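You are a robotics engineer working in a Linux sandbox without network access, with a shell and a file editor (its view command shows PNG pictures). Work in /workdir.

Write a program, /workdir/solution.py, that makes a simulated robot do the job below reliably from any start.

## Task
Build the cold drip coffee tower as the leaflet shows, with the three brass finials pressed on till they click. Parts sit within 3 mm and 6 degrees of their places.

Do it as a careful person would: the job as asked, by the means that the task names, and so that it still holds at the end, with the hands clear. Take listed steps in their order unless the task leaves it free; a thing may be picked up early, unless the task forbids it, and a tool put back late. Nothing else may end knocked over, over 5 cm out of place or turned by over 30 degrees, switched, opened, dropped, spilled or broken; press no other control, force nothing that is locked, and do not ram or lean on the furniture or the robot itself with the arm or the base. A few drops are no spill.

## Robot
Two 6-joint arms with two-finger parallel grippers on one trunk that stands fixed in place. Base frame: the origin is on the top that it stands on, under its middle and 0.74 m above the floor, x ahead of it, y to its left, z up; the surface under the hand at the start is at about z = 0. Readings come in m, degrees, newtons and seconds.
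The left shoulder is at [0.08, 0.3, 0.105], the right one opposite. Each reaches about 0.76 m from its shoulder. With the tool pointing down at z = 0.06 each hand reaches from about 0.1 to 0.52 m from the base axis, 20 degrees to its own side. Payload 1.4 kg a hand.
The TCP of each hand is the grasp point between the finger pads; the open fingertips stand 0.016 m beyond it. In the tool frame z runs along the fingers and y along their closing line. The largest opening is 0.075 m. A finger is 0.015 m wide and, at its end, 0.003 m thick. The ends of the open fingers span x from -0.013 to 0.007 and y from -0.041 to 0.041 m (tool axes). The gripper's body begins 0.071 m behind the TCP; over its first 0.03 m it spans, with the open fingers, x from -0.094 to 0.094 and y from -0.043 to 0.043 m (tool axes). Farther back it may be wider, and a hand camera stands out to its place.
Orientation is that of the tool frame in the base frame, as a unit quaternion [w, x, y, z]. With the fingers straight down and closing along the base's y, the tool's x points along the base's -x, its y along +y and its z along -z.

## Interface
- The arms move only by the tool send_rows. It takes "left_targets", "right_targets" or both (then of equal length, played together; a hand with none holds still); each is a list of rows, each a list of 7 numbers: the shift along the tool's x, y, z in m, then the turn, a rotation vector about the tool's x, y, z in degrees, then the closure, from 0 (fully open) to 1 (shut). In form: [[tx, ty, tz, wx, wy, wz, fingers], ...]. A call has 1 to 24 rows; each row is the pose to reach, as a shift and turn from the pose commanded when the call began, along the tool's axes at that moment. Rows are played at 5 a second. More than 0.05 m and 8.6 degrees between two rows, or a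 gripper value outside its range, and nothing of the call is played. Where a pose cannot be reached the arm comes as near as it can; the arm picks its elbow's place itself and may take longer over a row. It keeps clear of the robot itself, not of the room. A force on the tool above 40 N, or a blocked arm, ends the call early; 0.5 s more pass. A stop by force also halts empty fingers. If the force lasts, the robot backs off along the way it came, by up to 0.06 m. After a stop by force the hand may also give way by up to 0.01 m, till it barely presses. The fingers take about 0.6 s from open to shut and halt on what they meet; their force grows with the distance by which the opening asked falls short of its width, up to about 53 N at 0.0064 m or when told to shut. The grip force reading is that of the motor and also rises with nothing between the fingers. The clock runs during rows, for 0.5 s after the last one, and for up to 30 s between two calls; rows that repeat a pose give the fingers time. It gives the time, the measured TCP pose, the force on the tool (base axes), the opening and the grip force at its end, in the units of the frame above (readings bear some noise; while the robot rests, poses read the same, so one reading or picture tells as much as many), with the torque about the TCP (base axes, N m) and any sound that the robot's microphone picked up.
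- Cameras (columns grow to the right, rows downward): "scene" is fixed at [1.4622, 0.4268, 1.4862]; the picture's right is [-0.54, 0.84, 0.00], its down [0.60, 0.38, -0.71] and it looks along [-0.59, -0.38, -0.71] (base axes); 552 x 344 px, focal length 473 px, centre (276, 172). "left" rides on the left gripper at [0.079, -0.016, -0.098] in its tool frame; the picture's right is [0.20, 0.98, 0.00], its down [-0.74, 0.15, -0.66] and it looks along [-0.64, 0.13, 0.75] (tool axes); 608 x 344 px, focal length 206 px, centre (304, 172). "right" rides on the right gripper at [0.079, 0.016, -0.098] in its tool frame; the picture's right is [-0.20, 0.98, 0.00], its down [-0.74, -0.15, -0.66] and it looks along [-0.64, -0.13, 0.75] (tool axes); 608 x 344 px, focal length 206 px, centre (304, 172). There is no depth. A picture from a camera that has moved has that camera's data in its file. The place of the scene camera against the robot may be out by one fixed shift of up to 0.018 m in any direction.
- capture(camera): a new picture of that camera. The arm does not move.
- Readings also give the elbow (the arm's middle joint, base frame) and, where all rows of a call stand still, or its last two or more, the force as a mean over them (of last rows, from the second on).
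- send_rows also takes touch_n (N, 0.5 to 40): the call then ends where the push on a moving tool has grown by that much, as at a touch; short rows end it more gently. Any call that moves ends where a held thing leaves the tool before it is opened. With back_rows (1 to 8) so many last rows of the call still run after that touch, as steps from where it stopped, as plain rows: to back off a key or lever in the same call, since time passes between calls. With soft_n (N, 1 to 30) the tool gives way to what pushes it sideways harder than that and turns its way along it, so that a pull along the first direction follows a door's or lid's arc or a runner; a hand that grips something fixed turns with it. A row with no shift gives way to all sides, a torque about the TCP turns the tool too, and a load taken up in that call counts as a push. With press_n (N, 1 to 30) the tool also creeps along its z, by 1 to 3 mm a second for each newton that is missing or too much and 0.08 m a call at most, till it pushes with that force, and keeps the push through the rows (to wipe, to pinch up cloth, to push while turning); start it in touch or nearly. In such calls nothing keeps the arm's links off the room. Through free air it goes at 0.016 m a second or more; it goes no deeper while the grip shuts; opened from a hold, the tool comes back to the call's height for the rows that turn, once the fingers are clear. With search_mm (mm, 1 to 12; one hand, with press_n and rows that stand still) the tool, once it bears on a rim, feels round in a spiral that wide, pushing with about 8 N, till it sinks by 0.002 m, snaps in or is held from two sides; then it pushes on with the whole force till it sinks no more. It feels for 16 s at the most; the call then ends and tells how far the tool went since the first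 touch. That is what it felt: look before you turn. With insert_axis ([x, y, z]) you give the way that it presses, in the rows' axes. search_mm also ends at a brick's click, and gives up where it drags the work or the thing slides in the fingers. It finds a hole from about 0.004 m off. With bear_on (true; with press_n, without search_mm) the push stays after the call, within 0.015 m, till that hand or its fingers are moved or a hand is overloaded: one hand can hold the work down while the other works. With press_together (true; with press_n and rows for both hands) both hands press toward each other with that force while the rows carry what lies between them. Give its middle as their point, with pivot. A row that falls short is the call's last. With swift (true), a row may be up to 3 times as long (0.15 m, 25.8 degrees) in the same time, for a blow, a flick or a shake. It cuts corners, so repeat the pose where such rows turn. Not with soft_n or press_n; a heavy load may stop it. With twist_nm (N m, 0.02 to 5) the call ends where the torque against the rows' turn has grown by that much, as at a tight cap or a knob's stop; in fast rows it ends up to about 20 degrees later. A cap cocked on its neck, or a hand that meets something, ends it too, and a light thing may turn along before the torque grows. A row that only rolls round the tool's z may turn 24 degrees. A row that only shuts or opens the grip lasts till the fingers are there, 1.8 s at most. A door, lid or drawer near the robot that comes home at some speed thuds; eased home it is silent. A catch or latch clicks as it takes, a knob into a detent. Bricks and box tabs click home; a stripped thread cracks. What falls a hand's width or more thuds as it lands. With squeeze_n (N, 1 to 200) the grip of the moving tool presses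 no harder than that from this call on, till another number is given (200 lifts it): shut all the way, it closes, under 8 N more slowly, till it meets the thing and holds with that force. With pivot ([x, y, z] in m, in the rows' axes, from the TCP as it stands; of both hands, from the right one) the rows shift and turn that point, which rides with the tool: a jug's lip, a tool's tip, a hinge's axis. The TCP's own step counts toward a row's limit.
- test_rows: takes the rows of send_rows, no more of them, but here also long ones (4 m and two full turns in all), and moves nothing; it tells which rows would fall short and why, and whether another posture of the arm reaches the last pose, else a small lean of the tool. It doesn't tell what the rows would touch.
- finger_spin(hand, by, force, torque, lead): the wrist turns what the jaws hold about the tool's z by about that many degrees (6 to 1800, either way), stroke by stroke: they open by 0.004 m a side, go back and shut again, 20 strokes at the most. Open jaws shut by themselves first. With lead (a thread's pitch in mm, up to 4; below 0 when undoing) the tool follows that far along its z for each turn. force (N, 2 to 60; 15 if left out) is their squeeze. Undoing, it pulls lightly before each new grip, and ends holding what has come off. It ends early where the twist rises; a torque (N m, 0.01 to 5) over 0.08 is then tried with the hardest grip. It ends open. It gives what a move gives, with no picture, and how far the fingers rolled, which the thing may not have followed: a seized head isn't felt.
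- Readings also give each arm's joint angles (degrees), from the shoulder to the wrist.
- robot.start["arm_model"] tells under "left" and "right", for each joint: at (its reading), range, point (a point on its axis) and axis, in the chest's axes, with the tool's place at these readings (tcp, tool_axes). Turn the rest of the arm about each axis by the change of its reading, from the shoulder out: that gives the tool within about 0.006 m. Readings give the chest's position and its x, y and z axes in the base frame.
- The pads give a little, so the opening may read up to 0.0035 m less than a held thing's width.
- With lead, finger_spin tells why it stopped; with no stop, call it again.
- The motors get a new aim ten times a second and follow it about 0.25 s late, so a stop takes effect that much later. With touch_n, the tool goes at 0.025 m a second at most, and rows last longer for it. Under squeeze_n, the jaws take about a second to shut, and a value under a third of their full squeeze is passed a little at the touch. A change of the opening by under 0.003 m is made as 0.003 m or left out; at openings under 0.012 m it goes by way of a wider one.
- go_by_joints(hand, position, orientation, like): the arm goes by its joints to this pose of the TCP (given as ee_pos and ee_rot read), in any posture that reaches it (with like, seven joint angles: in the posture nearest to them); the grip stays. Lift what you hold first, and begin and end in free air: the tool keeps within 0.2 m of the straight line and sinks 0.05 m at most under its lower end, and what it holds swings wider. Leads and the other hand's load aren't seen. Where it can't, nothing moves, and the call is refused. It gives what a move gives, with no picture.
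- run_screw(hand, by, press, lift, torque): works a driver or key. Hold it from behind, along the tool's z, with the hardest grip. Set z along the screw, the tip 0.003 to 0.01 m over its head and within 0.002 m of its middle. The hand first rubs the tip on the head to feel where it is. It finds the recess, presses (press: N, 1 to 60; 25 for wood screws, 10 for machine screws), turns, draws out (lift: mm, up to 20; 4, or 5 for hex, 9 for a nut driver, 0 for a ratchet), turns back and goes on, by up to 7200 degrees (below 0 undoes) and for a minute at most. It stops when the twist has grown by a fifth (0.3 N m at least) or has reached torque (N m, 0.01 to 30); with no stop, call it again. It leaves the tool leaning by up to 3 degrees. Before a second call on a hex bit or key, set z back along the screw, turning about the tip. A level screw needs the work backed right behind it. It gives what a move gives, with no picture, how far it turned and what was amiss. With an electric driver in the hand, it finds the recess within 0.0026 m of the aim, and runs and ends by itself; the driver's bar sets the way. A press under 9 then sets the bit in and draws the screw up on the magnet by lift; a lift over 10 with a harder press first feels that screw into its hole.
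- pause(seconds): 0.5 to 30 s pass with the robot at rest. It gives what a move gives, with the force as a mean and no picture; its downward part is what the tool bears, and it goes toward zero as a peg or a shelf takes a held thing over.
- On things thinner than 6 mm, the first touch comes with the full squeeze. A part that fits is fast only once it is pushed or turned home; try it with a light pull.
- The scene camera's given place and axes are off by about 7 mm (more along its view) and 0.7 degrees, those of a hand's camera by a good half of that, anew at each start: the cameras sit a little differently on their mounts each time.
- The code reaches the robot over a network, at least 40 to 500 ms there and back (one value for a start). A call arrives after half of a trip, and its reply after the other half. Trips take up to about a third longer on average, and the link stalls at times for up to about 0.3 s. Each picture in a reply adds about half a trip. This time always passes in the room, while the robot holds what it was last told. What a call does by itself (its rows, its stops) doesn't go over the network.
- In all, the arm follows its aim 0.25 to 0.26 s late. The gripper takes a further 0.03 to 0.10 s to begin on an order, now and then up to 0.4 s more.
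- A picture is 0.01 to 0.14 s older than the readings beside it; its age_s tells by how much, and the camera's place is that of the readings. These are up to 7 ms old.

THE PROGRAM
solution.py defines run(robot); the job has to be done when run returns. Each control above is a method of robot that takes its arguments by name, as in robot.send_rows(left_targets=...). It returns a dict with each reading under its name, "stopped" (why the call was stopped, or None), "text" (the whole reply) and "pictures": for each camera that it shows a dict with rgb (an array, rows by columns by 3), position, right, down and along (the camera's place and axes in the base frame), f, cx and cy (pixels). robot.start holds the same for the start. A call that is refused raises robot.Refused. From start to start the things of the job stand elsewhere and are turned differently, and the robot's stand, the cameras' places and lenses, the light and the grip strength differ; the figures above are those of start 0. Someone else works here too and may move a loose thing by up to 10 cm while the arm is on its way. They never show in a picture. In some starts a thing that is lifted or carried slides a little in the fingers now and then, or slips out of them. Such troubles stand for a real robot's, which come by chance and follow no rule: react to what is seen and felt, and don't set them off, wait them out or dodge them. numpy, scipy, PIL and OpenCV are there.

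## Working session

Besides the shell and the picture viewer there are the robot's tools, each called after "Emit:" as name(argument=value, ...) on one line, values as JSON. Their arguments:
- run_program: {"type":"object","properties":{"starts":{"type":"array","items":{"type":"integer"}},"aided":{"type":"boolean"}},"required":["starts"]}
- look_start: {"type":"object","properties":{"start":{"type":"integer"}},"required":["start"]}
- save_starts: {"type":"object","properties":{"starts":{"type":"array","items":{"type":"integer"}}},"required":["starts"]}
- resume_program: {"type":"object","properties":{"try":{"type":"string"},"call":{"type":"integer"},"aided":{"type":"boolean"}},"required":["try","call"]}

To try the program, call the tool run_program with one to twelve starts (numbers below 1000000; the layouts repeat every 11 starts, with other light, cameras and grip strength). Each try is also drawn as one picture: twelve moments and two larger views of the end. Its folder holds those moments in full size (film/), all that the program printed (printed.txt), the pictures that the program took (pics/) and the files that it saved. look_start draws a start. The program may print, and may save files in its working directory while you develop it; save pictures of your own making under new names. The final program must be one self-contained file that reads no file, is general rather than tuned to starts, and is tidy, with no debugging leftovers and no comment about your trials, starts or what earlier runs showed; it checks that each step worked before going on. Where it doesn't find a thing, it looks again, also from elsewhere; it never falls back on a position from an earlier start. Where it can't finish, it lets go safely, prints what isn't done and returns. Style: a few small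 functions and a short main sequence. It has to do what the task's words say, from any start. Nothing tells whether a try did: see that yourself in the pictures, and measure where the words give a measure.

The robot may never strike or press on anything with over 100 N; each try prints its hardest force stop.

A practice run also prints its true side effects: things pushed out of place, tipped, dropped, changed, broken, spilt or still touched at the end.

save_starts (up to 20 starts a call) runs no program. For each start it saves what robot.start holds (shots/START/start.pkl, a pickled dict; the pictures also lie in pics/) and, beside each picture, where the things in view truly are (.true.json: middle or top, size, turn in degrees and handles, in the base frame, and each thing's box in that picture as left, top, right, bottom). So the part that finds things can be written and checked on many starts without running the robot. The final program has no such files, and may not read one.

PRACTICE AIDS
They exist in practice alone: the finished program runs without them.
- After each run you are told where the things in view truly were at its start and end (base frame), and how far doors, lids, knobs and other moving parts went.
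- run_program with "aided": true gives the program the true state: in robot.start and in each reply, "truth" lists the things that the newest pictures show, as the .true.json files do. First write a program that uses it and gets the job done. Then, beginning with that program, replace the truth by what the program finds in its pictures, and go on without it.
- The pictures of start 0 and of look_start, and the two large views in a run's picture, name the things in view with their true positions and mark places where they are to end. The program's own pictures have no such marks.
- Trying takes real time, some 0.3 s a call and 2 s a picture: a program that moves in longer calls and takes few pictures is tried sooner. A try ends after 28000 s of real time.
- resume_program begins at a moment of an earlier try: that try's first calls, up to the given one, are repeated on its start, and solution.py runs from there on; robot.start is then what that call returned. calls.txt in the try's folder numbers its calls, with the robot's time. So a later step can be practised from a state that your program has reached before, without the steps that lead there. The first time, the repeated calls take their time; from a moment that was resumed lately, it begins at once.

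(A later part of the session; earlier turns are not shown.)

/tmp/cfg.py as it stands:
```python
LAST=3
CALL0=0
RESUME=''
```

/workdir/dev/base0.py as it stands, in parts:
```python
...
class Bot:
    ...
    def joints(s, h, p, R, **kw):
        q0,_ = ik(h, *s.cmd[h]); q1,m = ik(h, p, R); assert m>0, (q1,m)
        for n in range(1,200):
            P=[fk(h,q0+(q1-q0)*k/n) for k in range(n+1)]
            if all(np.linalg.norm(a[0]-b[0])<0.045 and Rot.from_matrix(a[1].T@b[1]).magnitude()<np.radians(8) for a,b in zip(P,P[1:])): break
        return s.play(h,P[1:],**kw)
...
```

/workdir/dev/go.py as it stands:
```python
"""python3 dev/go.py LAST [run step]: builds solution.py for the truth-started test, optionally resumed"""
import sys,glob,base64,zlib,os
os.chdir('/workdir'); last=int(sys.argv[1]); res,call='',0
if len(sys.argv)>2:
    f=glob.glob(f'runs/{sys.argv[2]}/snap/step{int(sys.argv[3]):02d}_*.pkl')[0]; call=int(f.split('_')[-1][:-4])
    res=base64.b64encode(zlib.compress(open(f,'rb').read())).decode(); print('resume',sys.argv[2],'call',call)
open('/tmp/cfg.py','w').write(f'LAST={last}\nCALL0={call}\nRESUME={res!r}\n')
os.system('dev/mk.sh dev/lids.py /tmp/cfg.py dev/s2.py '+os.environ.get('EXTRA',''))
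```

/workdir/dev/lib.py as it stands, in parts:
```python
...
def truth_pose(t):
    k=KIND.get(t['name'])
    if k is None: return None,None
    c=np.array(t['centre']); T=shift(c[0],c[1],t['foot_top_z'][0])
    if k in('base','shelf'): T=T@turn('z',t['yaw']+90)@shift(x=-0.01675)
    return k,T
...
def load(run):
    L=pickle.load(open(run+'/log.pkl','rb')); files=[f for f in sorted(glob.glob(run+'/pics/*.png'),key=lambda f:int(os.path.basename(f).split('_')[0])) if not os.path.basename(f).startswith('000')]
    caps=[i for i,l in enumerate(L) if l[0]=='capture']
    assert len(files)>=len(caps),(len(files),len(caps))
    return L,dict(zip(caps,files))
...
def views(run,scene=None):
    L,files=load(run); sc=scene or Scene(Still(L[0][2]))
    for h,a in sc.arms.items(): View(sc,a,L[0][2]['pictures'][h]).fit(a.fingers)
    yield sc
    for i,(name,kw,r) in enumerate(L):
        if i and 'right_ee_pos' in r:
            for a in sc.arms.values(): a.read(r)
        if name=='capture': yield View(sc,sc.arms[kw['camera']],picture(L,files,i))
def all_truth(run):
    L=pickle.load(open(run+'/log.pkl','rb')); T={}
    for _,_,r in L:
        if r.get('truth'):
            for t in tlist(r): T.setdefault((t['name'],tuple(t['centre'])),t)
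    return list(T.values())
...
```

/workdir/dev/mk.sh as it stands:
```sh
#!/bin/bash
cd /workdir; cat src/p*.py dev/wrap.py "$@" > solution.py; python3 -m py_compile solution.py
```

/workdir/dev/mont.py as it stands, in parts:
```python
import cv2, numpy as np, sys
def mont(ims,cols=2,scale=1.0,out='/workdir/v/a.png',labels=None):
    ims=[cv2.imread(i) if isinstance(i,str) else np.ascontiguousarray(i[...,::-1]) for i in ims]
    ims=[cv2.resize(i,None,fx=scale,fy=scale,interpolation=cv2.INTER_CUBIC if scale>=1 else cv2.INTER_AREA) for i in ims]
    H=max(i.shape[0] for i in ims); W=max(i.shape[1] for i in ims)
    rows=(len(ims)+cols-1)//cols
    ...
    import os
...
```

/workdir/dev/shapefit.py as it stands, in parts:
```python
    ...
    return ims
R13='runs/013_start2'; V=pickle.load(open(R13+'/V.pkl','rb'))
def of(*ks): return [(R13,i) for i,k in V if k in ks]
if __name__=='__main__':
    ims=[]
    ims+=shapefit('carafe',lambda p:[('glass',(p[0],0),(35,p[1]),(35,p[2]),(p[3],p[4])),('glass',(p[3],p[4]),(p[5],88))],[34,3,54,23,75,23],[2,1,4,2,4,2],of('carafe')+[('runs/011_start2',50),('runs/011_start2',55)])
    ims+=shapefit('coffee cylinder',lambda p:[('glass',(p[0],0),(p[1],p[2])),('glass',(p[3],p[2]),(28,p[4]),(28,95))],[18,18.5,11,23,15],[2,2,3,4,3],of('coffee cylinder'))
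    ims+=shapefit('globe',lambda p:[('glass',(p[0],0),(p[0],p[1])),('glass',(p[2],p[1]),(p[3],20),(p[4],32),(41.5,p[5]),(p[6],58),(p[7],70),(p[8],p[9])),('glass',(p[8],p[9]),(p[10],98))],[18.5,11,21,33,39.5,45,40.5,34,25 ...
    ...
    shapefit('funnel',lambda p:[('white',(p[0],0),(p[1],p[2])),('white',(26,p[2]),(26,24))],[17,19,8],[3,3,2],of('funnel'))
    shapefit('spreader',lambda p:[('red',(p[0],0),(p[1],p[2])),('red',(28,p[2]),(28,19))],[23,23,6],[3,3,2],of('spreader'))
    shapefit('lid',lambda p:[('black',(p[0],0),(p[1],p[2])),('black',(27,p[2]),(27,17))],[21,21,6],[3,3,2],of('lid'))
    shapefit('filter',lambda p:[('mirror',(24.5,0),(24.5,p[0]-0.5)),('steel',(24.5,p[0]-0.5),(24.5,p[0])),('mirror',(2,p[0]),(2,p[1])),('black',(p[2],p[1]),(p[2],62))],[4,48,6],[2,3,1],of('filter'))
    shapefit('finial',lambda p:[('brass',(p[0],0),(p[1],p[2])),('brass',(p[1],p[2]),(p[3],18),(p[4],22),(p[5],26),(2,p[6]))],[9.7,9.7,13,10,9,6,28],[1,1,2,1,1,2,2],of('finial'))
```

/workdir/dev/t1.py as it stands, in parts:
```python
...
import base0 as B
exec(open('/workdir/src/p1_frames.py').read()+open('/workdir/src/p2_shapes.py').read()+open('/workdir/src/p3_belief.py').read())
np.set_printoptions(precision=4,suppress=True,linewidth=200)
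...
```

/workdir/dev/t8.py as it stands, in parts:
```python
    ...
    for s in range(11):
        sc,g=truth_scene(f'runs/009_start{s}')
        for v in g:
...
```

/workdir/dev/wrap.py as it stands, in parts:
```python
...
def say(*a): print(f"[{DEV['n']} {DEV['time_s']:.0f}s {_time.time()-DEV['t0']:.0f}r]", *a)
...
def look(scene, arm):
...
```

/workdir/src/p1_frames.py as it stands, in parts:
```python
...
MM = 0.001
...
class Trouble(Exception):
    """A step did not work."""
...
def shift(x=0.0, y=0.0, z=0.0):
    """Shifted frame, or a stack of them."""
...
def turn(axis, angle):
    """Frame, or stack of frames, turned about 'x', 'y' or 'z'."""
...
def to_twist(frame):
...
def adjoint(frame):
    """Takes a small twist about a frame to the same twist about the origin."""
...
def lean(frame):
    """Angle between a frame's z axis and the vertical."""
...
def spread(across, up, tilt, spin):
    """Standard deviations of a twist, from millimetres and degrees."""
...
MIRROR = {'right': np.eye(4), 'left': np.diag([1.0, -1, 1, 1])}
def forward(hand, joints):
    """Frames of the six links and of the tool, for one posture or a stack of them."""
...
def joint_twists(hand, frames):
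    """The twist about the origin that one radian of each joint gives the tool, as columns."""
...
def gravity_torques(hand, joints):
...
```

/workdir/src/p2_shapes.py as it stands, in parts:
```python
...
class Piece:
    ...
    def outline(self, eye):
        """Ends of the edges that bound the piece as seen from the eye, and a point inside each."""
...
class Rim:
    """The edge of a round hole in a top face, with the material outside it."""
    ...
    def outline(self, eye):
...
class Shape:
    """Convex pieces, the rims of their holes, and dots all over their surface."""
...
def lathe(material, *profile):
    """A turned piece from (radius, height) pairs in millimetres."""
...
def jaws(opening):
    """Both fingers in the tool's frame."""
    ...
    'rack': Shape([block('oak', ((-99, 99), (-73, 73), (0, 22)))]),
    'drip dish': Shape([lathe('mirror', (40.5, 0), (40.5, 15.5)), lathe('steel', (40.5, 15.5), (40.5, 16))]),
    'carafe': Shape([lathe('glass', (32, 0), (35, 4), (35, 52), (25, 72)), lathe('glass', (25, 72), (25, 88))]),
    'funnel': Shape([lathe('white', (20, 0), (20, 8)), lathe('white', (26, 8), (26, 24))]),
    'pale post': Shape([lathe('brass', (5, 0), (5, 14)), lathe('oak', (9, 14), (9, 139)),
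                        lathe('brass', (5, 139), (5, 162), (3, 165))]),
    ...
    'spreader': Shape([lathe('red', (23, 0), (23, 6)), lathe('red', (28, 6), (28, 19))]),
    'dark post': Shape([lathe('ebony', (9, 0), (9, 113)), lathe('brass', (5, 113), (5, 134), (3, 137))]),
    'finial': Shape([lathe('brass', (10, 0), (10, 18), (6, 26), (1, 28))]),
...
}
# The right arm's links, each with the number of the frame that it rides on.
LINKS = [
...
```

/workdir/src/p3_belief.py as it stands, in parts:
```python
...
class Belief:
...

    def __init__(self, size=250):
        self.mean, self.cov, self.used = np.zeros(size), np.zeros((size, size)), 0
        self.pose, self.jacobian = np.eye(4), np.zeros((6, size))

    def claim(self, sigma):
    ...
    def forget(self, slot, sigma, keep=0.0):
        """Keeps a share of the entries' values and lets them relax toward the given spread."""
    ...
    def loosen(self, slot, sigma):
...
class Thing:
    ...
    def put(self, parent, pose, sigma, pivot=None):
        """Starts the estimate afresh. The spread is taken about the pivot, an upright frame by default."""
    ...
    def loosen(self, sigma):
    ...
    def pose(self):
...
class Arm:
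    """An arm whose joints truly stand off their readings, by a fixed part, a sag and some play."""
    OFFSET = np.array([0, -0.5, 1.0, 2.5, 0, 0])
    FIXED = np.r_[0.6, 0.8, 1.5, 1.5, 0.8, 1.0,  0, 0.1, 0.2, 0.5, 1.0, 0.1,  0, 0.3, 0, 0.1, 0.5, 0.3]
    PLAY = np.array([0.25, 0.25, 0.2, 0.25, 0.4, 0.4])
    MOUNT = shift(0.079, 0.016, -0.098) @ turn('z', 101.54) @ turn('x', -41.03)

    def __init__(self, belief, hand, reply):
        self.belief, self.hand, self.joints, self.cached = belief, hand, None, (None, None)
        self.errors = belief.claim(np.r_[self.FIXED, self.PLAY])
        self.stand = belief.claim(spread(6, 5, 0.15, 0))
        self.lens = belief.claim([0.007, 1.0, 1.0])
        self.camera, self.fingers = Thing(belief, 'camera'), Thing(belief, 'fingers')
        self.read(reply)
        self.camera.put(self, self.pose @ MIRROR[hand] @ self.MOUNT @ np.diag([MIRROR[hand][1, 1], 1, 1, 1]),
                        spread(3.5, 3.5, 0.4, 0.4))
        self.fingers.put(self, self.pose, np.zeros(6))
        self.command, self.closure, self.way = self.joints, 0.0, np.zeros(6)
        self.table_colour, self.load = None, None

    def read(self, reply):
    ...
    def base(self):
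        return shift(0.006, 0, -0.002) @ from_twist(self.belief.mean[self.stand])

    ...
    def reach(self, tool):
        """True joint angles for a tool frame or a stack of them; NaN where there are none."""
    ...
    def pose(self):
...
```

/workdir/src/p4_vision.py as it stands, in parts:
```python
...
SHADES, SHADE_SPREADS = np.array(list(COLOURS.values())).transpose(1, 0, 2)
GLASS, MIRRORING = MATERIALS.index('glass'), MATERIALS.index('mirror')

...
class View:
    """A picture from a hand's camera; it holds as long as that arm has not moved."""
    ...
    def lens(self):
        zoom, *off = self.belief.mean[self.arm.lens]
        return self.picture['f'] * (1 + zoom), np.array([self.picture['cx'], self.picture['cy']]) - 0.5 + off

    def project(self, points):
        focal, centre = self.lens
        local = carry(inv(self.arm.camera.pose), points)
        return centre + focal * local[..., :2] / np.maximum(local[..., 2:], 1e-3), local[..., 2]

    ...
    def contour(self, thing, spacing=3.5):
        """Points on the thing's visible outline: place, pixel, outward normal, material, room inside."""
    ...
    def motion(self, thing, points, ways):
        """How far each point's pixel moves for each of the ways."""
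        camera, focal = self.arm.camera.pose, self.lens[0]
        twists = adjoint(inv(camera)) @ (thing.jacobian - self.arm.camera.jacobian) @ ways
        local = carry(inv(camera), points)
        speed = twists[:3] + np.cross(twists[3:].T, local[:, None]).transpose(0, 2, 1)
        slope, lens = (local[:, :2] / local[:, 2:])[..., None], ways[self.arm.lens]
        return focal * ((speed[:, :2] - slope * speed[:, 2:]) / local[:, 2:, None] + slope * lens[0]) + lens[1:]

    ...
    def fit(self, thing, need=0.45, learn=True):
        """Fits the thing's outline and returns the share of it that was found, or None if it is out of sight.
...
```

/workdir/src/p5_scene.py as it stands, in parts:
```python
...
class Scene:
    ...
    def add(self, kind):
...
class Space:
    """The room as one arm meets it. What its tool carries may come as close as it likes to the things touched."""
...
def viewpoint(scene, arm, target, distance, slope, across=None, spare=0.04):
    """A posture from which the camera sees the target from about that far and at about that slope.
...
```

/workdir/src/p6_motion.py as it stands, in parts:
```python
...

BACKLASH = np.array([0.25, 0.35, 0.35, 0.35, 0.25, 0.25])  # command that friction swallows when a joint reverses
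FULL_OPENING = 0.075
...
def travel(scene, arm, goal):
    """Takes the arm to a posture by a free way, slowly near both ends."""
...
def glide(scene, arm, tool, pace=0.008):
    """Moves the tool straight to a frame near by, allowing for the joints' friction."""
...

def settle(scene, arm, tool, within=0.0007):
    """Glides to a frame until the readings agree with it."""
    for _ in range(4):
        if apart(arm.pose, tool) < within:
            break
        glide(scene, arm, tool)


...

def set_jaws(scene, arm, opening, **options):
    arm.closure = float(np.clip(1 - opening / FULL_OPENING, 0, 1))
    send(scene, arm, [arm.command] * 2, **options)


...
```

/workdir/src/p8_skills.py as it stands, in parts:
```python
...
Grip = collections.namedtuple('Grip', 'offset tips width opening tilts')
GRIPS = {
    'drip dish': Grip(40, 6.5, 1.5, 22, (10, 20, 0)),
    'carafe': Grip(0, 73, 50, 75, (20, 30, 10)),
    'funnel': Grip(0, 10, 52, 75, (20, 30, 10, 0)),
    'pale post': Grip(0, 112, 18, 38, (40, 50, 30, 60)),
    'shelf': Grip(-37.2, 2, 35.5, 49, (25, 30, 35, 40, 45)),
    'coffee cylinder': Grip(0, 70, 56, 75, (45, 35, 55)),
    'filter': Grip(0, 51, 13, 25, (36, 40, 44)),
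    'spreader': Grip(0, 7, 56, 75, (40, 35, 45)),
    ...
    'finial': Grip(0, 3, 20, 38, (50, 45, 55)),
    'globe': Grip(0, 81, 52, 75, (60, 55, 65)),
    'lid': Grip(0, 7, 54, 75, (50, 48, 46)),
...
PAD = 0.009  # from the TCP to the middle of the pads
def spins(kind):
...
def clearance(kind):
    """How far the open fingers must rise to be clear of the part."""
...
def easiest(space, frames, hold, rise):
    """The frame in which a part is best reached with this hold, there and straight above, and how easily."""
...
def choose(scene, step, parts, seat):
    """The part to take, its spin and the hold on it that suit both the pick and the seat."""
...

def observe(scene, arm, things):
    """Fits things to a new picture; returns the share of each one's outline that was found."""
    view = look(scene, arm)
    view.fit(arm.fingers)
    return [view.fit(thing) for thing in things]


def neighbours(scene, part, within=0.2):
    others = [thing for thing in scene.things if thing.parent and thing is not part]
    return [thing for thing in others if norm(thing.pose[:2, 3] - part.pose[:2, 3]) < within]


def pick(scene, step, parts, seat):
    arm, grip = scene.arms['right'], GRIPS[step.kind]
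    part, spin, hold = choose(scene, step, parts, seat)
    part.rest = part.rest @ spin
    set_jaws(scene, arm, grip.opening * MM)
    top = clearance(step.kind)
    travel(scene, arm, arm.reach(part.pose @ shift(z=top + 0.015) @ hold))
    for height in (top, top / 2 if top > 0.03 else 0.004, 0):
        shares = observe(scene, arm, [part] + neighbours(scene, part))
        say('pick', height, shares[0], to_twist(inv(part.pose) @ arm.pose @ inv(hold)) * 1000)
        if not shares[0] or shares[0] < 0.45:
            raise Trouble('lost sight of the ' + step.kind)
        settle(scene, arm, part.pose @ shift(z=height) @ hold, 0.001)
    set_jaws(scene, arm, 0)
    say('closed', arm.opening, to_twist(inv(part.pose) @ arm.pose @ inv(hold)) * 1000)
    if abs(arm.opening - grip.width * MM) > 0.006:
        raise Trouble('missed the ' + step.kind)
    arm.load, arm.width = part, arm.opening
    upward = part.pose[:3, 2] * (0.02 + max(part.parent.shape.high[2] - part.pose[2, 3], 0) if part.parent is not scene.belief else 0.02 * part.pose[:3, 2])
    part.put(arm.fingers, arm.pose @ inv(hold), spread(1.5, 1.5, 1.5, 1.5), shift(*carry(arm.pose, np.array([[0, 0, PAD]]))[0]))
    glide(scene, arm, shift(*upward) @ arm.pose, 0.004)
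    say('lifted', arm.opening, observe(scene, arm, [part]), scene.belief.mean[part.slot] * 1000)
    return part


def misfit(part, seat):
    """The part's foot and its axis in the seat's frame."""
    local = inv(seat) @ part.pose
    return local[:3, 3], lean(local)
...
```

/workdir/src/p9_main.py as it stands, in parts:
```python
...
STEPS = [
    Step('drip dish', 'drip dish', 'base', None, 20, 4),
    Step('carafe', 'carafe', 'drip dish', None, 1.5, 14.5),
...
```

View /workdir/v/a.png

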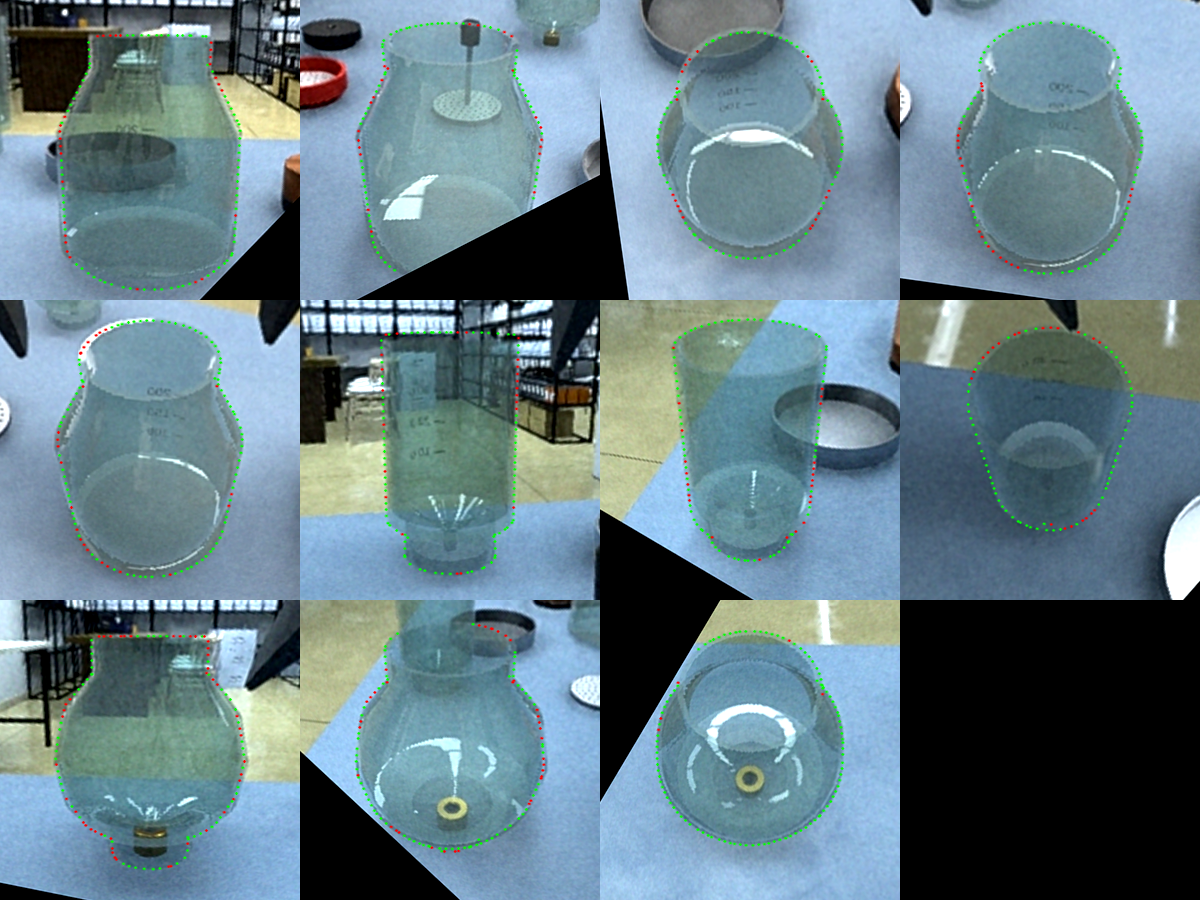

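```bash
cd /workdir && python3 - <<'E'
p='src/p2_shapes.py'; s=open(p).read()
a=s.index("    'drip dish': Shape"); b=s.index("# The right arm's links")
s=s[:a]+'''    'drip dish': Shape([lathe('faint', (40.5, 0), (40.5, 15.5)), lathe('steel', (40.5, 15.5), (40.5, 16))]),
    'carafe': Shape([lathe('glass', (31, 0), (35, 4.5), (35, 54.7), (22.7, 77.6)),
                     lathe('glass', (22.7, 77.6), (22.9, 88))]),
    'funnel': Shape([lathe('faint', (15.5, 0), (19, 8.2)), lathe('white', (26, 8.2), (26, 24))]),
    'pale post': Shape([lathe('brass', (5, 0), (5, 14)), lathe('oak', (9, 14), (9, 139)),
                        lathe('brass', (5, 139), (5, 162), (3, 165))]),
    'coffee cylinder': Shape([lathe('glass', (19.5, 0), (19.5, 12.5)), lathe('glass', (21, 12.5), (28, 17), (28, 95))]),
    'filter': Shape([lathe('faint', (24.5, 0), (24.5, 4)), lathe('steel', (24.5, 4), (24.5, 4.5)),
                     lathe('faint', (2, 4.5), (2, 48.5)), lathe('black', (6, 48.5), (6, 62))]),
    'spreader': Shape([lathe('faint', (20, 0), (23, 5.6)), lathe('red', (28, 5.6), (28, 19))]),
    'dark post': Shape([lathe('ebony', (9, 0), (9, 113)), lathe('brass', (5, 113), (5, 134), (3, 137))]),
    'finial': Shape([lathe('brass', (9.7, 0), (10.5, 18), (9.4, 22), (5.5, 26), (2, 27.2))]),
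    'globe': Shape([lathe('glass', (18, 0), (18, 12)),
                    lathe('glass', (20, 12), (31.7, 20), (38.6, 32), (41.5, 47), (40, 58), (36, 70), (24.1, 83.4)),
                    lathe('glass', (24.1, 83.4), (24.1, 98))]),
    'lid': Shape([lathe('faint', (20, 0), (21, 6)), lathe('black', (27, 6), (27, 17))], [Rim('black', 0.004, 0.017)]),
    'needle': Shape([lathe('steel', (2, 0), (2, 106)), lathe('brass', (10, 106), (10, 122))]),
}
'''+s[b:]
open(p,'w').write(s)
p='src/p4_vision.py'; s=open(p).read()
s=s.replace("'mirror'","'faint'").replace('MIRRORING','FAINT'); open(p,'w').write(s)
E
sed -i "s/'mirror'/'faint'/g" dev/shapefit.py
cat > dev/cam.py <<'E'
"""free camera pose per picture against truth-placed things"""
from t8 import *
def free_poses(run,trun):
    g=views(run); sc=next(g); T=all_truth(trun); B=sc.belief
    for t in T:
        k,P=truth_pose(t)
        if k in('base','shelf','funnel','spreader','lid','filter','drip dish','carafe','coffee cylinder','globe','dark post','pale post'): sc.add(k).put(B,P,spread(0.4,0,0.3*('post' in k),0.4 if k in('base','shelf') else 0))
    order=['base','shelf','spreader','funnel','lid','filter','drip dish','dark post','pale post']; out=[]
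    things=sorted([t for t in sc.things if t.kind in order],key=lambda t:order.index(t.kind))
    for v in g:
        a=v.arm; v.fit(a.fingers); m0,c0=B.mean.copy(),B.cov.copy(); sl=slice(a.errors.stop-6,a.errors.stop)
        B.loosen(sl,np.full(6,0.8)); ts=sorted(things,key=lambda t:-len(v.contour(t)[0])); ok=[]
        for rep in range(2):
            for t in ts:
                if t not in ok and len(v.contour(t)[0])>20 and (v.fit(t,need=0.62) or 0)>=0.62: ok.append(t)
        m1=B.mean.copy(); cam=a.camera.pose
        # weak prior centred on the solution
        B.cov=c0.copy(); B.cov[:]=0
        for t in things: B.loosen(t.slot,spread(0.4,0.2,0.1,0.4))
        B.forget(a.camera.slot,spread(15,15,3,3),0); B.mean=m1.copy(); rf=View.rough_fit; View.rough_fit=lambda s,t,w:np.zeros(w.shape[1])
        for t in ok: v.fit(t,need=0.3)
        View.rough_fit=rf
        J=adjoint(inv(a.camera.pose))@a.camera.jacobian
        out.append((a.hand,a.joints.copy(),a.camera.pose,J@B.cov@J.T,[t.kind for t in ok],v.lens[0]))
        B.mean,B.cov=m0,c0
        if len(ok)>=2:
            for t in ok: v.fit(t,need=0.62)
    return out,{h:inv(a.pose)@a.camera.pose for h,a in sc.arms.items()}
if __name__=='__main__':
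    jobs=[('runs/013_start2','runs/009_start2')]+[(f'runs/009_start{s}',)*2 for s in range(11)]
    import multiprocessing as mp
    with mp.Pool(2) as p: R=p.starmap(free_poses,jobs)
    pickle.dump(R,open('/tmp/cam.pkl','wb'))
E
export OMP_NUM_THREADS=1 OPENBLAS_NUM_THREADS=1; time python3 dev/cam.py
cat > dev/cam2.py <<'E'
from lib import *
R=pickle.load(open('/tmp/cam.pkl','rb'))
def feats(h,q,kind):
    g=gravity_torques(h,q); r=np.radians(q)
    F={'off':(np.ones(6),[0.6,0.8,1.5,1.5,0.8,1.0]),'sag':(g,[0,0.1,0.2,0.5,1.0,0.1]),'bl':(np.tanh(g/0.1),[0,0.3,0,0.1,0.5,0.3]),
       'sin':(np.sin(r),[0.5]*6),'cos':(np.cos(r),[0.5]*6),'lin':(r-r*0,[0.5]*6),'s2':(np.sin(2*r),[0.3]*6),'c2':(np.cos(2*r),[0.3]*6)}
    return np.hstack([np.diag(F[k][0]*np.array(F[k][1])) for k in kind])
def solve(data,mount,h,kind,play,extra=0,show=False,stand=spread(6,5,0.15,0)):
    A=[];y=[];C=[];Js=[]
    for hh,q,T,S,ok,f in data:
        if hh!=h or not ok: continue
        base=shift(0.006,0,-0.002); fr=[base@x for x in forward(h,q+Arm.OFFSET)]; cam=fr[6]@mount; Ad=adjoint(inv(cam))
        J=Ad@np.radians(joint_twists(h,fr)); cols=[J@feats(h,q,kind),Ad*stand,np.eye(6)*spread(1,1,0.3,0.3)]
        if extra: cols+=[Ad@adjoint(fr[k])*spread(extra,extra,extra/5,extra/5) for k in range(6)]
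        A.append(np.hstack(cols)); y.append(to_twist(inv(cam)@T)); C.append(S+J@np.diag(play**2)@J.T); Js.append((J,q,ok,S))
    if not A: return 0
    from scipy.linalg import block_diag
    A=np.vstack(A); y=np.concatenate(y); N=block_diag(*C); K=A@A.T+N; al=np.linalg.solve(K,y); th=A.T@al
    if show:
        r=(y-A@th).reshape(-1,6)
        for (J,q,ok,S),rr,c in zip(Js,r,C): print(q.round(),(np.diag(play**2)@J.T@np.linalg.solve(c,rr)).round(2),round(rr@np.linalg.solve(c,rr),1),len(ok))
        print((th[:6*len(kind)].reshape(-1,6)).round(2),th[6*len(kind):][:12].round(1))
    return 0.5*y@al+0.5*np.linalg.slogdet(K)[1]
if __name__=='__main__':
    for kind,extra in((['off','sag','bl'],0),(['off','sag','bl'],1),(['off','sag','bl','sin','cos'],0),(['off','sag','bl','lin'],0),(['off','sag','bl','s2','c2'],0),(['off','sag'],0),(['off','sag','bl','sin','cos'],1)):
        print(kind,extra,[[round(sum(solve(d,m[h],h,kind,Arm.PLAY*k,extra) for d,m in sub for h in MIRROR),1) for k in(0.4,0.7,1,1.5)] for sub in(R[:1],R[1:])])
    solve(R[0][0],R[0][1]['right'],'right',['off','sag','bl'],Arm.PLAY,show=True)
E
python3 dev/cam2.py
```

```text
['off', 'sag', 'bl'] 0 [[np.float64(-1075.4), np.float64(-1121.4), np.float64(-1131.7), np.float64(-1125.5)], [np.float64(-2640.5), np.float64(-2721.3), np.float64(-2756.6), np.float64(-2774.5)]]
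['off', 'sag', 'bl'] 1 [[np.float64(-1094.3), np.float64(-1128.2), np.float64(-1135.8), np.float64(-1128.1)], [np.float64(-2663.8), np.float64(-2731.8), np.float64(-2761.7), np.float64(-2775.7)]]
['off', 'sag', 'bl', 'sin', 'cos'] 0 [[np.float64(-1066.5), np.float64(-1112.4), np.float64(-1123.8), np.float64(-1119.2)], [np.float64(-2638.4), np.float64(-2710.4), np.float64(-2746.2), np.float64(-2766.6)]]
['off', 'sag', 'bl', 'lin'] 0 [[np.float64(-1070.7), np.float64(-1114.7), np.float64(-1125.0), np.float64(-1119.5)], [np.float64(-2633.4), np.float64(-2709.6), np.float64(-2746.1), np.float64(-2766.5)]]
['off', 'sag', 'bl', 's2', 'c2'] 0 [[np.float64(-1071.0), np.float64(-1115.4), np.float64(-1125.9), np.float64(-1120.6)], [np.float64(-2649.4), np.float64(-2719.1), np.float64(-2753.2), np.float64(-2771.8)]]
['off', 'sag'] 0 [[np.float64(-1076.4), np.float64(-1123.0), np.float64(-1133.3), np.float64(-1126.9)], [np.float64(-2635.9), np.float64(-2720.4), np.float64(-2757.7), np.float64(-2776.6)]]
['off', 'sag', 'bl', 'sin', 'cos'] 1 [[np.float64(-1083.9), np.float64(-1120.0), np.float64(-1128.9), np.float64(-1122.5)], [np.float64(-2659.1), np.float64(-2720.4), np.float64(-2751.0), np.float64(-2767.3)]]
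[ 0. 26. 73. 82. 90.  0.] [ 0.18 -0.33 -0.18 -0.04  0.23  0.19] 4.0 3
[ -7. -19. 100.  84.  80.  53.] [ 0.23 -0.3  -0.3   0.28 -0.25 -0.13] 11.4 5
[-21.   3.  95.  84. 122. -58.] [-0.01 -0.07  0.06 -0.17 -0.36  0.02] 2.3 6
[-109.    9.  108.   40.   38.  -41.] [-0.3   0.15  0.09 -0.13  0.1   0.18] 6.3 5
[-64.  48.  40.  73. 120.  42.] [ 0.1  -0.01  0.01 -0.08 -0.05  0.44] 2.7 1
[-92.  52.  36.  81.  61.  23.] [-0.16  0.03  0.   -0.07 -0.2  -0.31] 2.0 1
[-117.   19.  116.    7.   22.   26.] [ 0.44  0.17 -0.02 -0.17  0.34 -0.23] 10.1 1
[-114.   31.   84.   80.   46.  111.] [ 0.26 -0.03 -0.03 -0.13 -0.09 -0.19] 1.8 8
[-115.   20.   99.   61.   50.   69.] [-0.1   0.14  0.1   0.15 -0.25 -0.04] 3.1 3
[-118.   12.  116.   38.   22.    2.] [ 0.03  0.19 -0.03 -0.19 -0.03  0.09] 3.0 5
[-116.   21.  101.   82.   42.  111.] [ 0.27  0.14  0.04 -0.03 -0.1  -0.24] 2.3 6
[-114.   -4.  120.   52.   48.   72.] [-0.2   0.25  0.16 -0.   -0.    0.19] 3.0 6
[-112.   -2.  155.  -52.   43.   73.] [-0.09  0.    0.01  0.02  0.04 -0.06] 0.4 1
[-115.   21.  103.   58.   39.  111.] [ 0.17 -0.15  0.02 -0.24  0.05 -0.09] 3.0 6
[-106.    6.  102.   50.   60.   66.] [-0.19  0.22  0.17 -0.2  -0.13 -0.09] 6.1 3
[-51.  -2. 129.  20.  45. -39.] [-0.32 -0.26 -0.    0.21 -0.02  0.04] 5.8 2
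[-27.  -8. 131.  15. 108.  63.] [-0.46 -0.06 -0.14  0.04 -0.26  0.05] 6.8 3
[-18.  14.  99.  59. 100. -68.] [ 0.06 -0.13 -0.14  0.27  0.07 -0.08] 6.2 2
[ -32.  -10.  132.   68.   42. -100.] [ 0.14  0.    0.22  0.1  -0.01 -0.06] 6.5 1
[ 18. -22. 133.  49. 113.  40.] [ 0.08 -0.   -0.1   0.16  0.18 -0.23] 2.1 4
[ 20. -17. 125.  62.  93. -70.] [ 0.05  0.14  0.03  0.01  0.17 -0.01] 1.5 2
[ 10.   0. 132.  84.  42. -99.] [ 0.03 -0.02 -0.08 -0.06 -0.27  0.07] 1.5 1
[  49.    1.  122.   85.   63. -108.] [-0.32 -0.14  0.12 -0.11  0.05  0.15] 4.9 3
[ 32. -12. 126.  81.  90.  71.] [ 0.27  0.01 -0.26  0.01  0.27  0.47] 8.5 2
[ 77.  14. 115.  63. 156.  39.] [ 0.04 -0.03  0.22  0.28  0.03 -0.12] 7.5 2
[ 21. -29. 137.  44.  51. -94.] [ 0.14  0.02  0.03  0.11  0.08 -0.07] 9.9 1
[  7. -29. 139.  38.  74.  78.] [-0.3   0.12  0.   -0.13  0.45 -0.16] 5.3 2
[[ 0.28  0.68  0.   -1.82  0.26 -1.26]
 [ 0.    0.74 -0.84  1.36  0.03  0.  ]
 [ 0.    0.26  0.    0.45  0.32  0.02]] [-0.9  0.3  0.1  0.5 -6.1  0.  -0.2  0.3  1.1  0.2  0.  -0.2]
real	0m43.451s
user	1m8.284s
sys	0m1.345s
```

```bash
cd /workdir && cat > /tmp/x.py <<'E'
import sys; sys.path.insert(0,'/workdir/dev')
from cam2 import *
import io,contextlib
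for tilt in(0.15,0.4,0.8):
  for spin in (0,):
    print(tilt,[[float(round(sum(solve(d,m[h],h,['off','sag','bl'],Arm.PLAY*k,stand=spread(6,5,tilt,spin)) for d,m in sub for h in MIRROR),1)) for k in(0.4,0.7,1,1.5,2)] for sub in(R[:1],R[1:])])
for d,m in R:
  for h in ('right',):
    f=io.StringIO()
    with contextlib.redirect_stdout(f): solve(d,m[h],h,['off','sag','bl'],Arm.PLAY,show=True,stand=spread(10,10,1,0))
    L=f.getvalue().strip().split('\n'); print(L[-3],L[-2],L[-1].split(']]')[1][:34],[l.split(']')[2].split()[0] for l in L[:-3]][:9])
E
python3 /tmp/x.py
```

```text
0.15 [[-1075.4, -1121.4, -1131.7, -1125.5, -1109.8], [-2640.5, -2721.3, -2756.6, -2774.5, -2769.2]]
0.4 [[-1108.6, -1147.3, -1153.1, -1141.2, -1121.4], [-2711.2, -2764.8, -2783.7, -2788.1, -2776.8]]
0.8 [[-1111.7, -1149.9, -1155.4, -1143.2, -1123.0], [-2717.3, -2768.5, -2785.8, -2788.6, -2776.4]]
[[ 0.24  1.03 -0.01 -1.94  0.28 -1.31]  [ 0.    0.46 -0.66  1.38  0.62  0.01]  [-0.4  0.2  0.1  0.  -1.3  0.  -0 ['1.7', '10.3', '1.9', '4.4', '3.4', '1.1', '8.1', '2.3', '1.9']
[[-1.28 -0.78  0.11  0.7  -0.94 -0.53]  [ 0.    1.09  0.11  0.29 -0.16 -0.  ]  [ 1.1 -0.3 -0.6 -0.7 -0.   0.  -0 ['1.1', '7.8', '0.9', '4.2', '1.6', '9.7', '17.2', '1.4']
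[[ 1.15 -0.53  0.73  2.    0.49  0.37]  [ 0.   -0.13  0.22  0.36  0.12 -0.  ]  [ 1.9  0.2  0.7  1.   0.1  0.  -0 ['1.5', '3.3', '4.1', '2.3', '7.6', '2.1', '7.3', '0.4']
[[ 0.45  1.66 -0.87 -1.63  0.31 -1.35]  [ 0.    0.85 -0.18  0.14  0.39  0.  ]  [-0.7  0.3 -0.3 -0.1 -1.2  0.  -0 ['61.8', '11.4', '3.6', '1.0', '4.7', '4.9', '7.2']
[[-2.31  0.29 -1.22 -2.3  -1.21  1.71]  [ 0.    0.2  -0.97 -0.98  0.07  0.  ]  [-1.9 -0.2 -0.4 -0.1 -0.1  0.  -1 ['4.9', '1.2', '2.3', '41.2', '9.9', '1.7', '9.7']
[[-0.25 -0.03  0.34 -0.02  0.33  0.93]  [ 0.    0.48  0.2  -0.14  0.05 -0.  ]  [ 0.9 -0.1 -0.2 -0.4 -1.2  0.   0 ['19.8', '2.8', '1.1', '2.5', '11.4', '4.8', '5.1', '1.4']
[[-0.37  0.85 -0.18  0.38  0.6   2.72]  [ 0.    1.2  -0.14  1.02  0.22  0.  ]  [ 0.9  0.  -0.1 -0.1 -1.1  0.   1 ['28.9', '2.9', '3.0', '1.3', '4.1', '9.8', '0.2', '1.1']
[[-0.74 -1.03  0.34 -0.91 -0.64  2.8 ]  [ 0.    0.72  0.49  0.28 -0.06 -0.01]  [ 0.3 -0.2  0.1 -0.  -0.7  0.   0 ['38.8', '2.4', '3.3', '5.6', '2.0', '2.6', '24.8', '3.4']
[[-0.46  0.79 -0.32 -0.89  1.14 -0.05]  [ 0.    0.23 -0.11  0.06  0.26 -0.01]  [-0.   0.2 -0.2 -0.3 -0.9  0.  -0 ['4.7', '2.7', '2.2', '12.8', '1.0', '7.7', '10.6']
[[ 0.38  0.09  0.06 -0.9  -0.29  0.74]  [ 0.    0.06 -0.08  0.13  0.05 -0.  ]  [ 0.2  0.1 -0.1  0.1 -0.8  0.  -0 ['8.6', '6.7', '1.3', '8.0', '4.2', '3.1', '24.5']
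[[ 0.02  0.74  0.16 -1.66 -1.02 -1.43]  [ 0.   -0.15 -0.44 -0.67  0.18  0.  ]  [-0.5  0.1 -0.  -0.3 -0.9  0.   0 ['17.3', '2.1', '0.5', '1.8', '6.3', '14.4', '9.0', '20.6']
[[-0.54  0.29 -0.61 -0.82  0.3   4.39]  [ 0.    0.32 -0.17  0.51  0.08  0.  ]  [-0.1 -0.2 -0.1  0.2 -0.7  0.   0 ['42.3', '4.2', '8.6', '9.4', '9.8', '1.6', '5.5']
```

```bash
cd /workdir && cat > /tmp/x.py <<'E'
import sys; sys.path.insert(0,'/workdir/dev')
from cam import *
import lib
G=lib.__dict__
src=open('src/p3_belief.py').read().replace("belief.claim([0.007, 1.0, 1.0])","belief.claim([0.007, 1.0, 1.0,0.01,0.005])").replace("spread(6, 5, 0.15, 0)","spread(8, 5, 0.8, 0)").replace("size=250","size=260")
src+=open('src/p4_vision.py').read().replace("zoom, *off = self.belief.mean[self.arm.lens]","zoom, *off = self.belief.mean[self.arm.lens][:3]").replace("return centre + focal * local[..., :2] / np.maximum(local[..., 2:], 1e-3), local[..., 2]","s=local[..., :2] / np.maximum(local[..., 2:], 1e-3); k,asp=self.belief.mean[self.arm.lens][3:]; return centre+focal*s*(1+k*np.minimum((s*s).sum(-1,keepdims=True),4))*[1,1+asp], local[..., 2]").replace("slope * lens[0]) + lens[1:]","slope * (lens[0]+lens[3]*(slope**2).sum(1,keepdims=True)+np.array([0,1])[:,None]*lens[4])) + lens[1:3]")
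exec(src,G)
for run,trun in [('runs/013_start2','runs/009_start2')]+[(f'runs/009_start{s}',)*2 for s in (1,3,4,5,6,7)]:
    g=lib.views(run); sc=next(g); T=all_truth(trun); B=sc.belief
    for t in T:
        k,P=truth_pose(t)
        if k: sc.add(k).put(B,P,spread(0.4,0,0,0.4 if k in('base','shelf') else 0))
    order=['base','shelf','spreader','funnel','lid','filter','drip dish','dark post']; S=[]
    for v in g:
        v.fit(v.arm.fingers); ts=sorted([t for t in sc.things if t.kind in order],key=lambda t:-len(v.contour(t)[0]))
        S+=[v.fit(t,need=0.6) for t in ts]
    print(run,np.nanmean(np.array(S,float)).round(2))
    for a in sc.arms.values(): print('  ',B.mean[a.lens],np.sqrt(np.diag(B.cov))[a.lens],(B.mean[a.stand]*[1000,1000,1000,57.3,57.3,1]).round(1))
E
python3 /tmp/x.py
```

```text
runs/013_start2 0.79
   [-0.0027  0.0821 -0.2858  0.0009 -0.0005] [0.0014 0.1692 0.2325 0.0006 0.0008] [-4.2  1.5 -0.2  0.1 -1.3  0. ]
   [-0.0014  0.3306 -1.249  -0.0027 -0.0005] [0.0018 0.2162 0.3826 0.0009 0.0012] [ 7.3  2.  -6.4  0.8 -0.5  0. ]
runs/009_start1 0.86
   [-0.0065  0.2561  0.0565 -0.0011 -0.0012] [0.0029 0.4086 0.3641 0.0015 0.0013] [21.3 -0.2  4.8  0.7 -0.1  0. ]
   [-0.0091 -1.3052  1.0744  0.0076  0.011 ] [0.005  0.6368 0.7614 0.0045 0.0025] [-8.4 -3.6 -5.4  1.2 -0.4  0. ]
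runs/009_start3 0.8
   [-0.0121  0.5934 -0.7861 -0.0048  0.0009] [0.0032 0.2569 0.3645 0.0014 0.0015] [-17.7   0.1  -1.7   0.1  -0.9   0. ]
   [-0.0065  0.8502 -0.0031  0.0004  0.0007] [0.0047 0.6269 0.7132 0.003  0.0025] [ 5.1  2.8 -5.2  0.6  0.1  0. ]
runs/009_start4 0.85
   [-0.0005 -0.5733 -0.6869  0.0032 -0.0029] [0.0027 0.3845 0.3369 0.0015 0.0012] [10.7 -0.7 -0.5 -0.  -1.5  0. ]
   [-0.0071 -0.7798 -0.0429  0.007   0.0054] [0.005  0.6491 0.75   0.0042 0.0025] [14.3 -4.3 -4.   0.8  0.3  0. ]
runs/009_start5 0.68
   [-0.0101  0.2118 -2.1142 -0.0045 -0.003 ] [0.0031 0.2717 0.3921 0.0014 0.0014] [10.3  0.6 -0.4  0.4 -0.8  0. ]
   [-0.0105  0.9797 -0.3522  0.0032  0.0029] [0.0054 0.6703 0.7711 0.0048 0.0022] [ 5.3 -5.2 -6.3  0.7 -0.4  0. ]
runs/009_start6 0.83
   [-0.0093 -0.7136 -1.3592  0.0026  0.0025] [0.0032 0.4782 0.3495 0.0017 0.0013] [ 3.2 -1.2 -2.7 -0.  -0.9  0. ]
   [-0.0057 -0.6304  0.5716 -0.0011  0.0016] [0.0048 0.572  0.7048 0.0026 0.0024] [ 1.4 -4.7  1.9  0.  -0.4  0. ]
runs/009_start7 0.85
   [-0.0132  1.7559  0.0317  0.0033  0.0035] [0.0032 0.3027 0.3927 0.0015 0.0014] [-0.3  0.2  0.9  0.1 -0.8  0. ]
   [-0.0044 -0.5019 -0.1076  0.0012  0.0004] [0.0046 0.564  0.6489 0.0028 0.002 ] [ 6.7  3.3 -0.1  0.  -0.3  0. ]
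```

```bash
cd /workdir && cat > dev/ed.py <<'E'
def sub(p,a,b):
    p='/workdir/src/'+[f for f in __import__('os').listdir('/workdir/src') if f.startswith(p)][0] if '/' not in p else p
    s=open(p).read(); assert s.count(a)==1,(p,a,s.count(a)); open(p,'w').write(s.replace(a,b))
def cut(p,a,b,new):
    """replaces from a up to (not including) b; b None = to the end"""
    p='/workdir/src/'+[f for f in __import__('os').listdir('/workdir/src') if f.startswith(p)][0] if '/' not in p else p
    s=open(p).read(); assert s.count(a)==1,(p,a,s.count(a)); i=s.index(a); j=len(s) if b is None else s.index(b,i+1); open(p,'w').write(s[:i]+new+s[j:])
E
python3 - <<'E'
import sys; sys.path.insert(0,'/workdir/dev')
from ed import *
sub('p3',"spread(6, 5, 0.15, 0)","spread(9, 5, 0.6, 0)")
sub('p3',"shift(0.006, 0, -0.002) @ from_twist","shift(0.005, 0, -0.002) @ turn('y', -0.6) @ from_twist")
sub('p3',"[0.007, 1.0, 1.0]","[0.009, 1.0, 1.0]")
sub('p3',"np.array([0.25, 0.25, 0.2, 0.25, 0.4, 0.4])","np.array([0.35, 0.3, 0.25, 0.3, 0.45, 0.45])")
sub('p6',"BACKLASH = np.array([0.25, 0.35, 0.35, 0.35, 0.25, 0.25])","BACKLASH = np.array([0.2, 0.2, 0.25, 0.3, 0.2, 0.2])")
cut('p6',"def settle(","def set_jaws",'''def settle(scene, arm, thing, goal, within):
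    """Glides until the fingers, or the thing that they hold, are believed to stand in the goal frame."""
    for _ in range(3):
        if apart(thing.pose, goal) < within:
            break
        glide(scene, arm, goal @ inv(thing.pose) @ arm.pose)


def apart(frame, goal):
    off = inv(goal) @ frame
    return max(norm(off[:3, 3] * [1, 1, 0.7]), 0.04 * norm(to_twist(off)[3:]))


''')
cut('p8',"def observe(",None,'''def observe(scene, arm, things):
    """Fits things, then whatever else is near, to a new picture; returns the share found of each one's outline."""
    view = look(scene, arm)
    view.fit(arm.fingers)
    shares = [view.fit(thing) for thing in things]
    for other in scene.things:
        if other.parent and other not in things and norm(other.pose[:3, 3] - arm.pose[:3, 3]) < 0.25:
            view.fit(other, need=0.65)
    return shares


def pick(scene, step, parts, seat):
    arm, grip = scene.arms['right'], GRIPS[step.kind]
    part, spin, hold = choose(scene, step, parts, seat)
    part.rest = part.rest @ spin
    set_jaws(scene, arm, grip.opening * MM)
    top = clearance(step.kind)
    travel(scene, arm, arm.reach(part.pose @ shift(z=top + 0.015) @ hold))
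    for height in (top / 2 + 0.003, 0):
        part.loosen(spread(1.5, 0, 0, 0))
        shares = observe(scene, arm, [part])
        say('pick', shares[0], (to_twist(inv(part.pose) @ arm.pose @ inv(hold)) * 1000).round(1))
        if not shares[0] or shares[0] < 0.45:
            raise Trouble('lost sight of the ' + step.kind)
        settle(scene, arm, arm.fingers, part.pose @ shift(z=height) @ hold, 0.0012 + height / 4)
    set_jaws(scene, arm, 0)
    say('closed', arm.opening, (to_twist(inv(part.pose) @ arm.pose @ inv(hold)) * 1000).round(1))
    if abs(arm.opening - grip.width * MM) > 0.006:
        raise Trouble('missed the ' + step.kind)
    arm.load, arm.width = part, arm.opening
    rise = 0.02 if part.parent is scene.belief else 0.02 + max(part.parent.shape.high[2] - part.pose[2, 3], 0)
    upward = part.pose[:3, 2] * rise
    part.put(arm.fingers, arm.pose @ inv(hold), spread(1.5, 1.5, 1.5, 1.5), shift(*(arm.pose @ [0, 0, PAD, 1])[:3]))
    glide(scene, arm, shift(*upward) @ arm.pose, 0.004)
    say('lifted', arm.opening, observe(scene, arm, [part]), (scene.belief.mean[part.slot] * 1000).round(1))
    return part


def misfit(part, seat):
    """The part's foot and its axis in the seat's frame."""
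    local = inv(seat) @ part.pose
    return local[:3, 3], lean(local)


def place(scene, step, part, seat):
    arm, watcher, grip = scene.arms['right'], scene.arms['left'], GRIPS[step.kind]
    depth = step.depth * MM
    hold = inv(part.pose) @ arm.pose
    fingers = [(jaws(grip.opening * MM), np.eye(4))]
    ease, frame = easiest(Space(scene, arm, [seat.holder], fingers), seat.pose @ spins(step.kind), hold, depth + 0.012)
    spin = inv(seat.pose) @ frame
    aim = lambda height: seat.pose @ spin @ shift(z=height)
    travel(scene, arm, arm.reach(aim(depth + 0.015) @ hold))
    mouth = (seat.pose @ shift(z=depth))[:3, 3]
    travel(scene, watcher, viewpoint(scene, watcher, mouth, 0.18, 25, mouth - arm.camera.pose[:3, 3]))
    part.loosen(spread(1, 1, 1, 1))

    def check(tag):
        shares = [observe(scene, each, [seat.holder, part] + [arm.fingers] * (each is watcher))[:2] for each in (arm, watcher)]
        foot, tilt = misfit(part, seat.pose)
        say(tag, np.array(shares, float).ravel().round(2), (foot * 1000).round(1), round(tilt, 1), 'lag', (arm.command - arm.joints).round(1))
        return foot
    check('hover')
    for _ in range(3):
        settle(scene, arm, part, aim(depth + 0.004), 0.0008)
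        foot = check('near')
        if norm(foot[:2]) < 0.001:
            break
    glide(scene, arm, aim(-0.002) @ inv(part.pose) @ arm.pose, 0.003)
    part.loosen(spread(0.5, 0.5, 0.5, 0.5))
    foot = check('down')
    set_jaws(scene, arm, grip.opening * MM)
    arm.load = None
    part.put(seat.holder, seat.pose @ spin, spread(1, 2, 1, 1))
    glide(scene, arm, shift(z=clearance(step.kind)) @ arm.pose, 0.005)
    check('after')
''')
sub('p8',"'carafe': Grip(0, 73, 50, 75,","'carafe': Grip(0, 77, 46, 70,")
sub('p8',"'filter': Grip(0, 51, 13, 25,","'filter': Grip(0, 50, 12, 24,")
sub('p8',"'globe': Grip(0, 81, 52, 75,","'globe': Grip(0, 83, 48, 72,")
sub('p9',"'base', None, 20, 4)","'base', None, 19, 5)")
E
python3 dev/go.py 7
```

```text
(no output)
```

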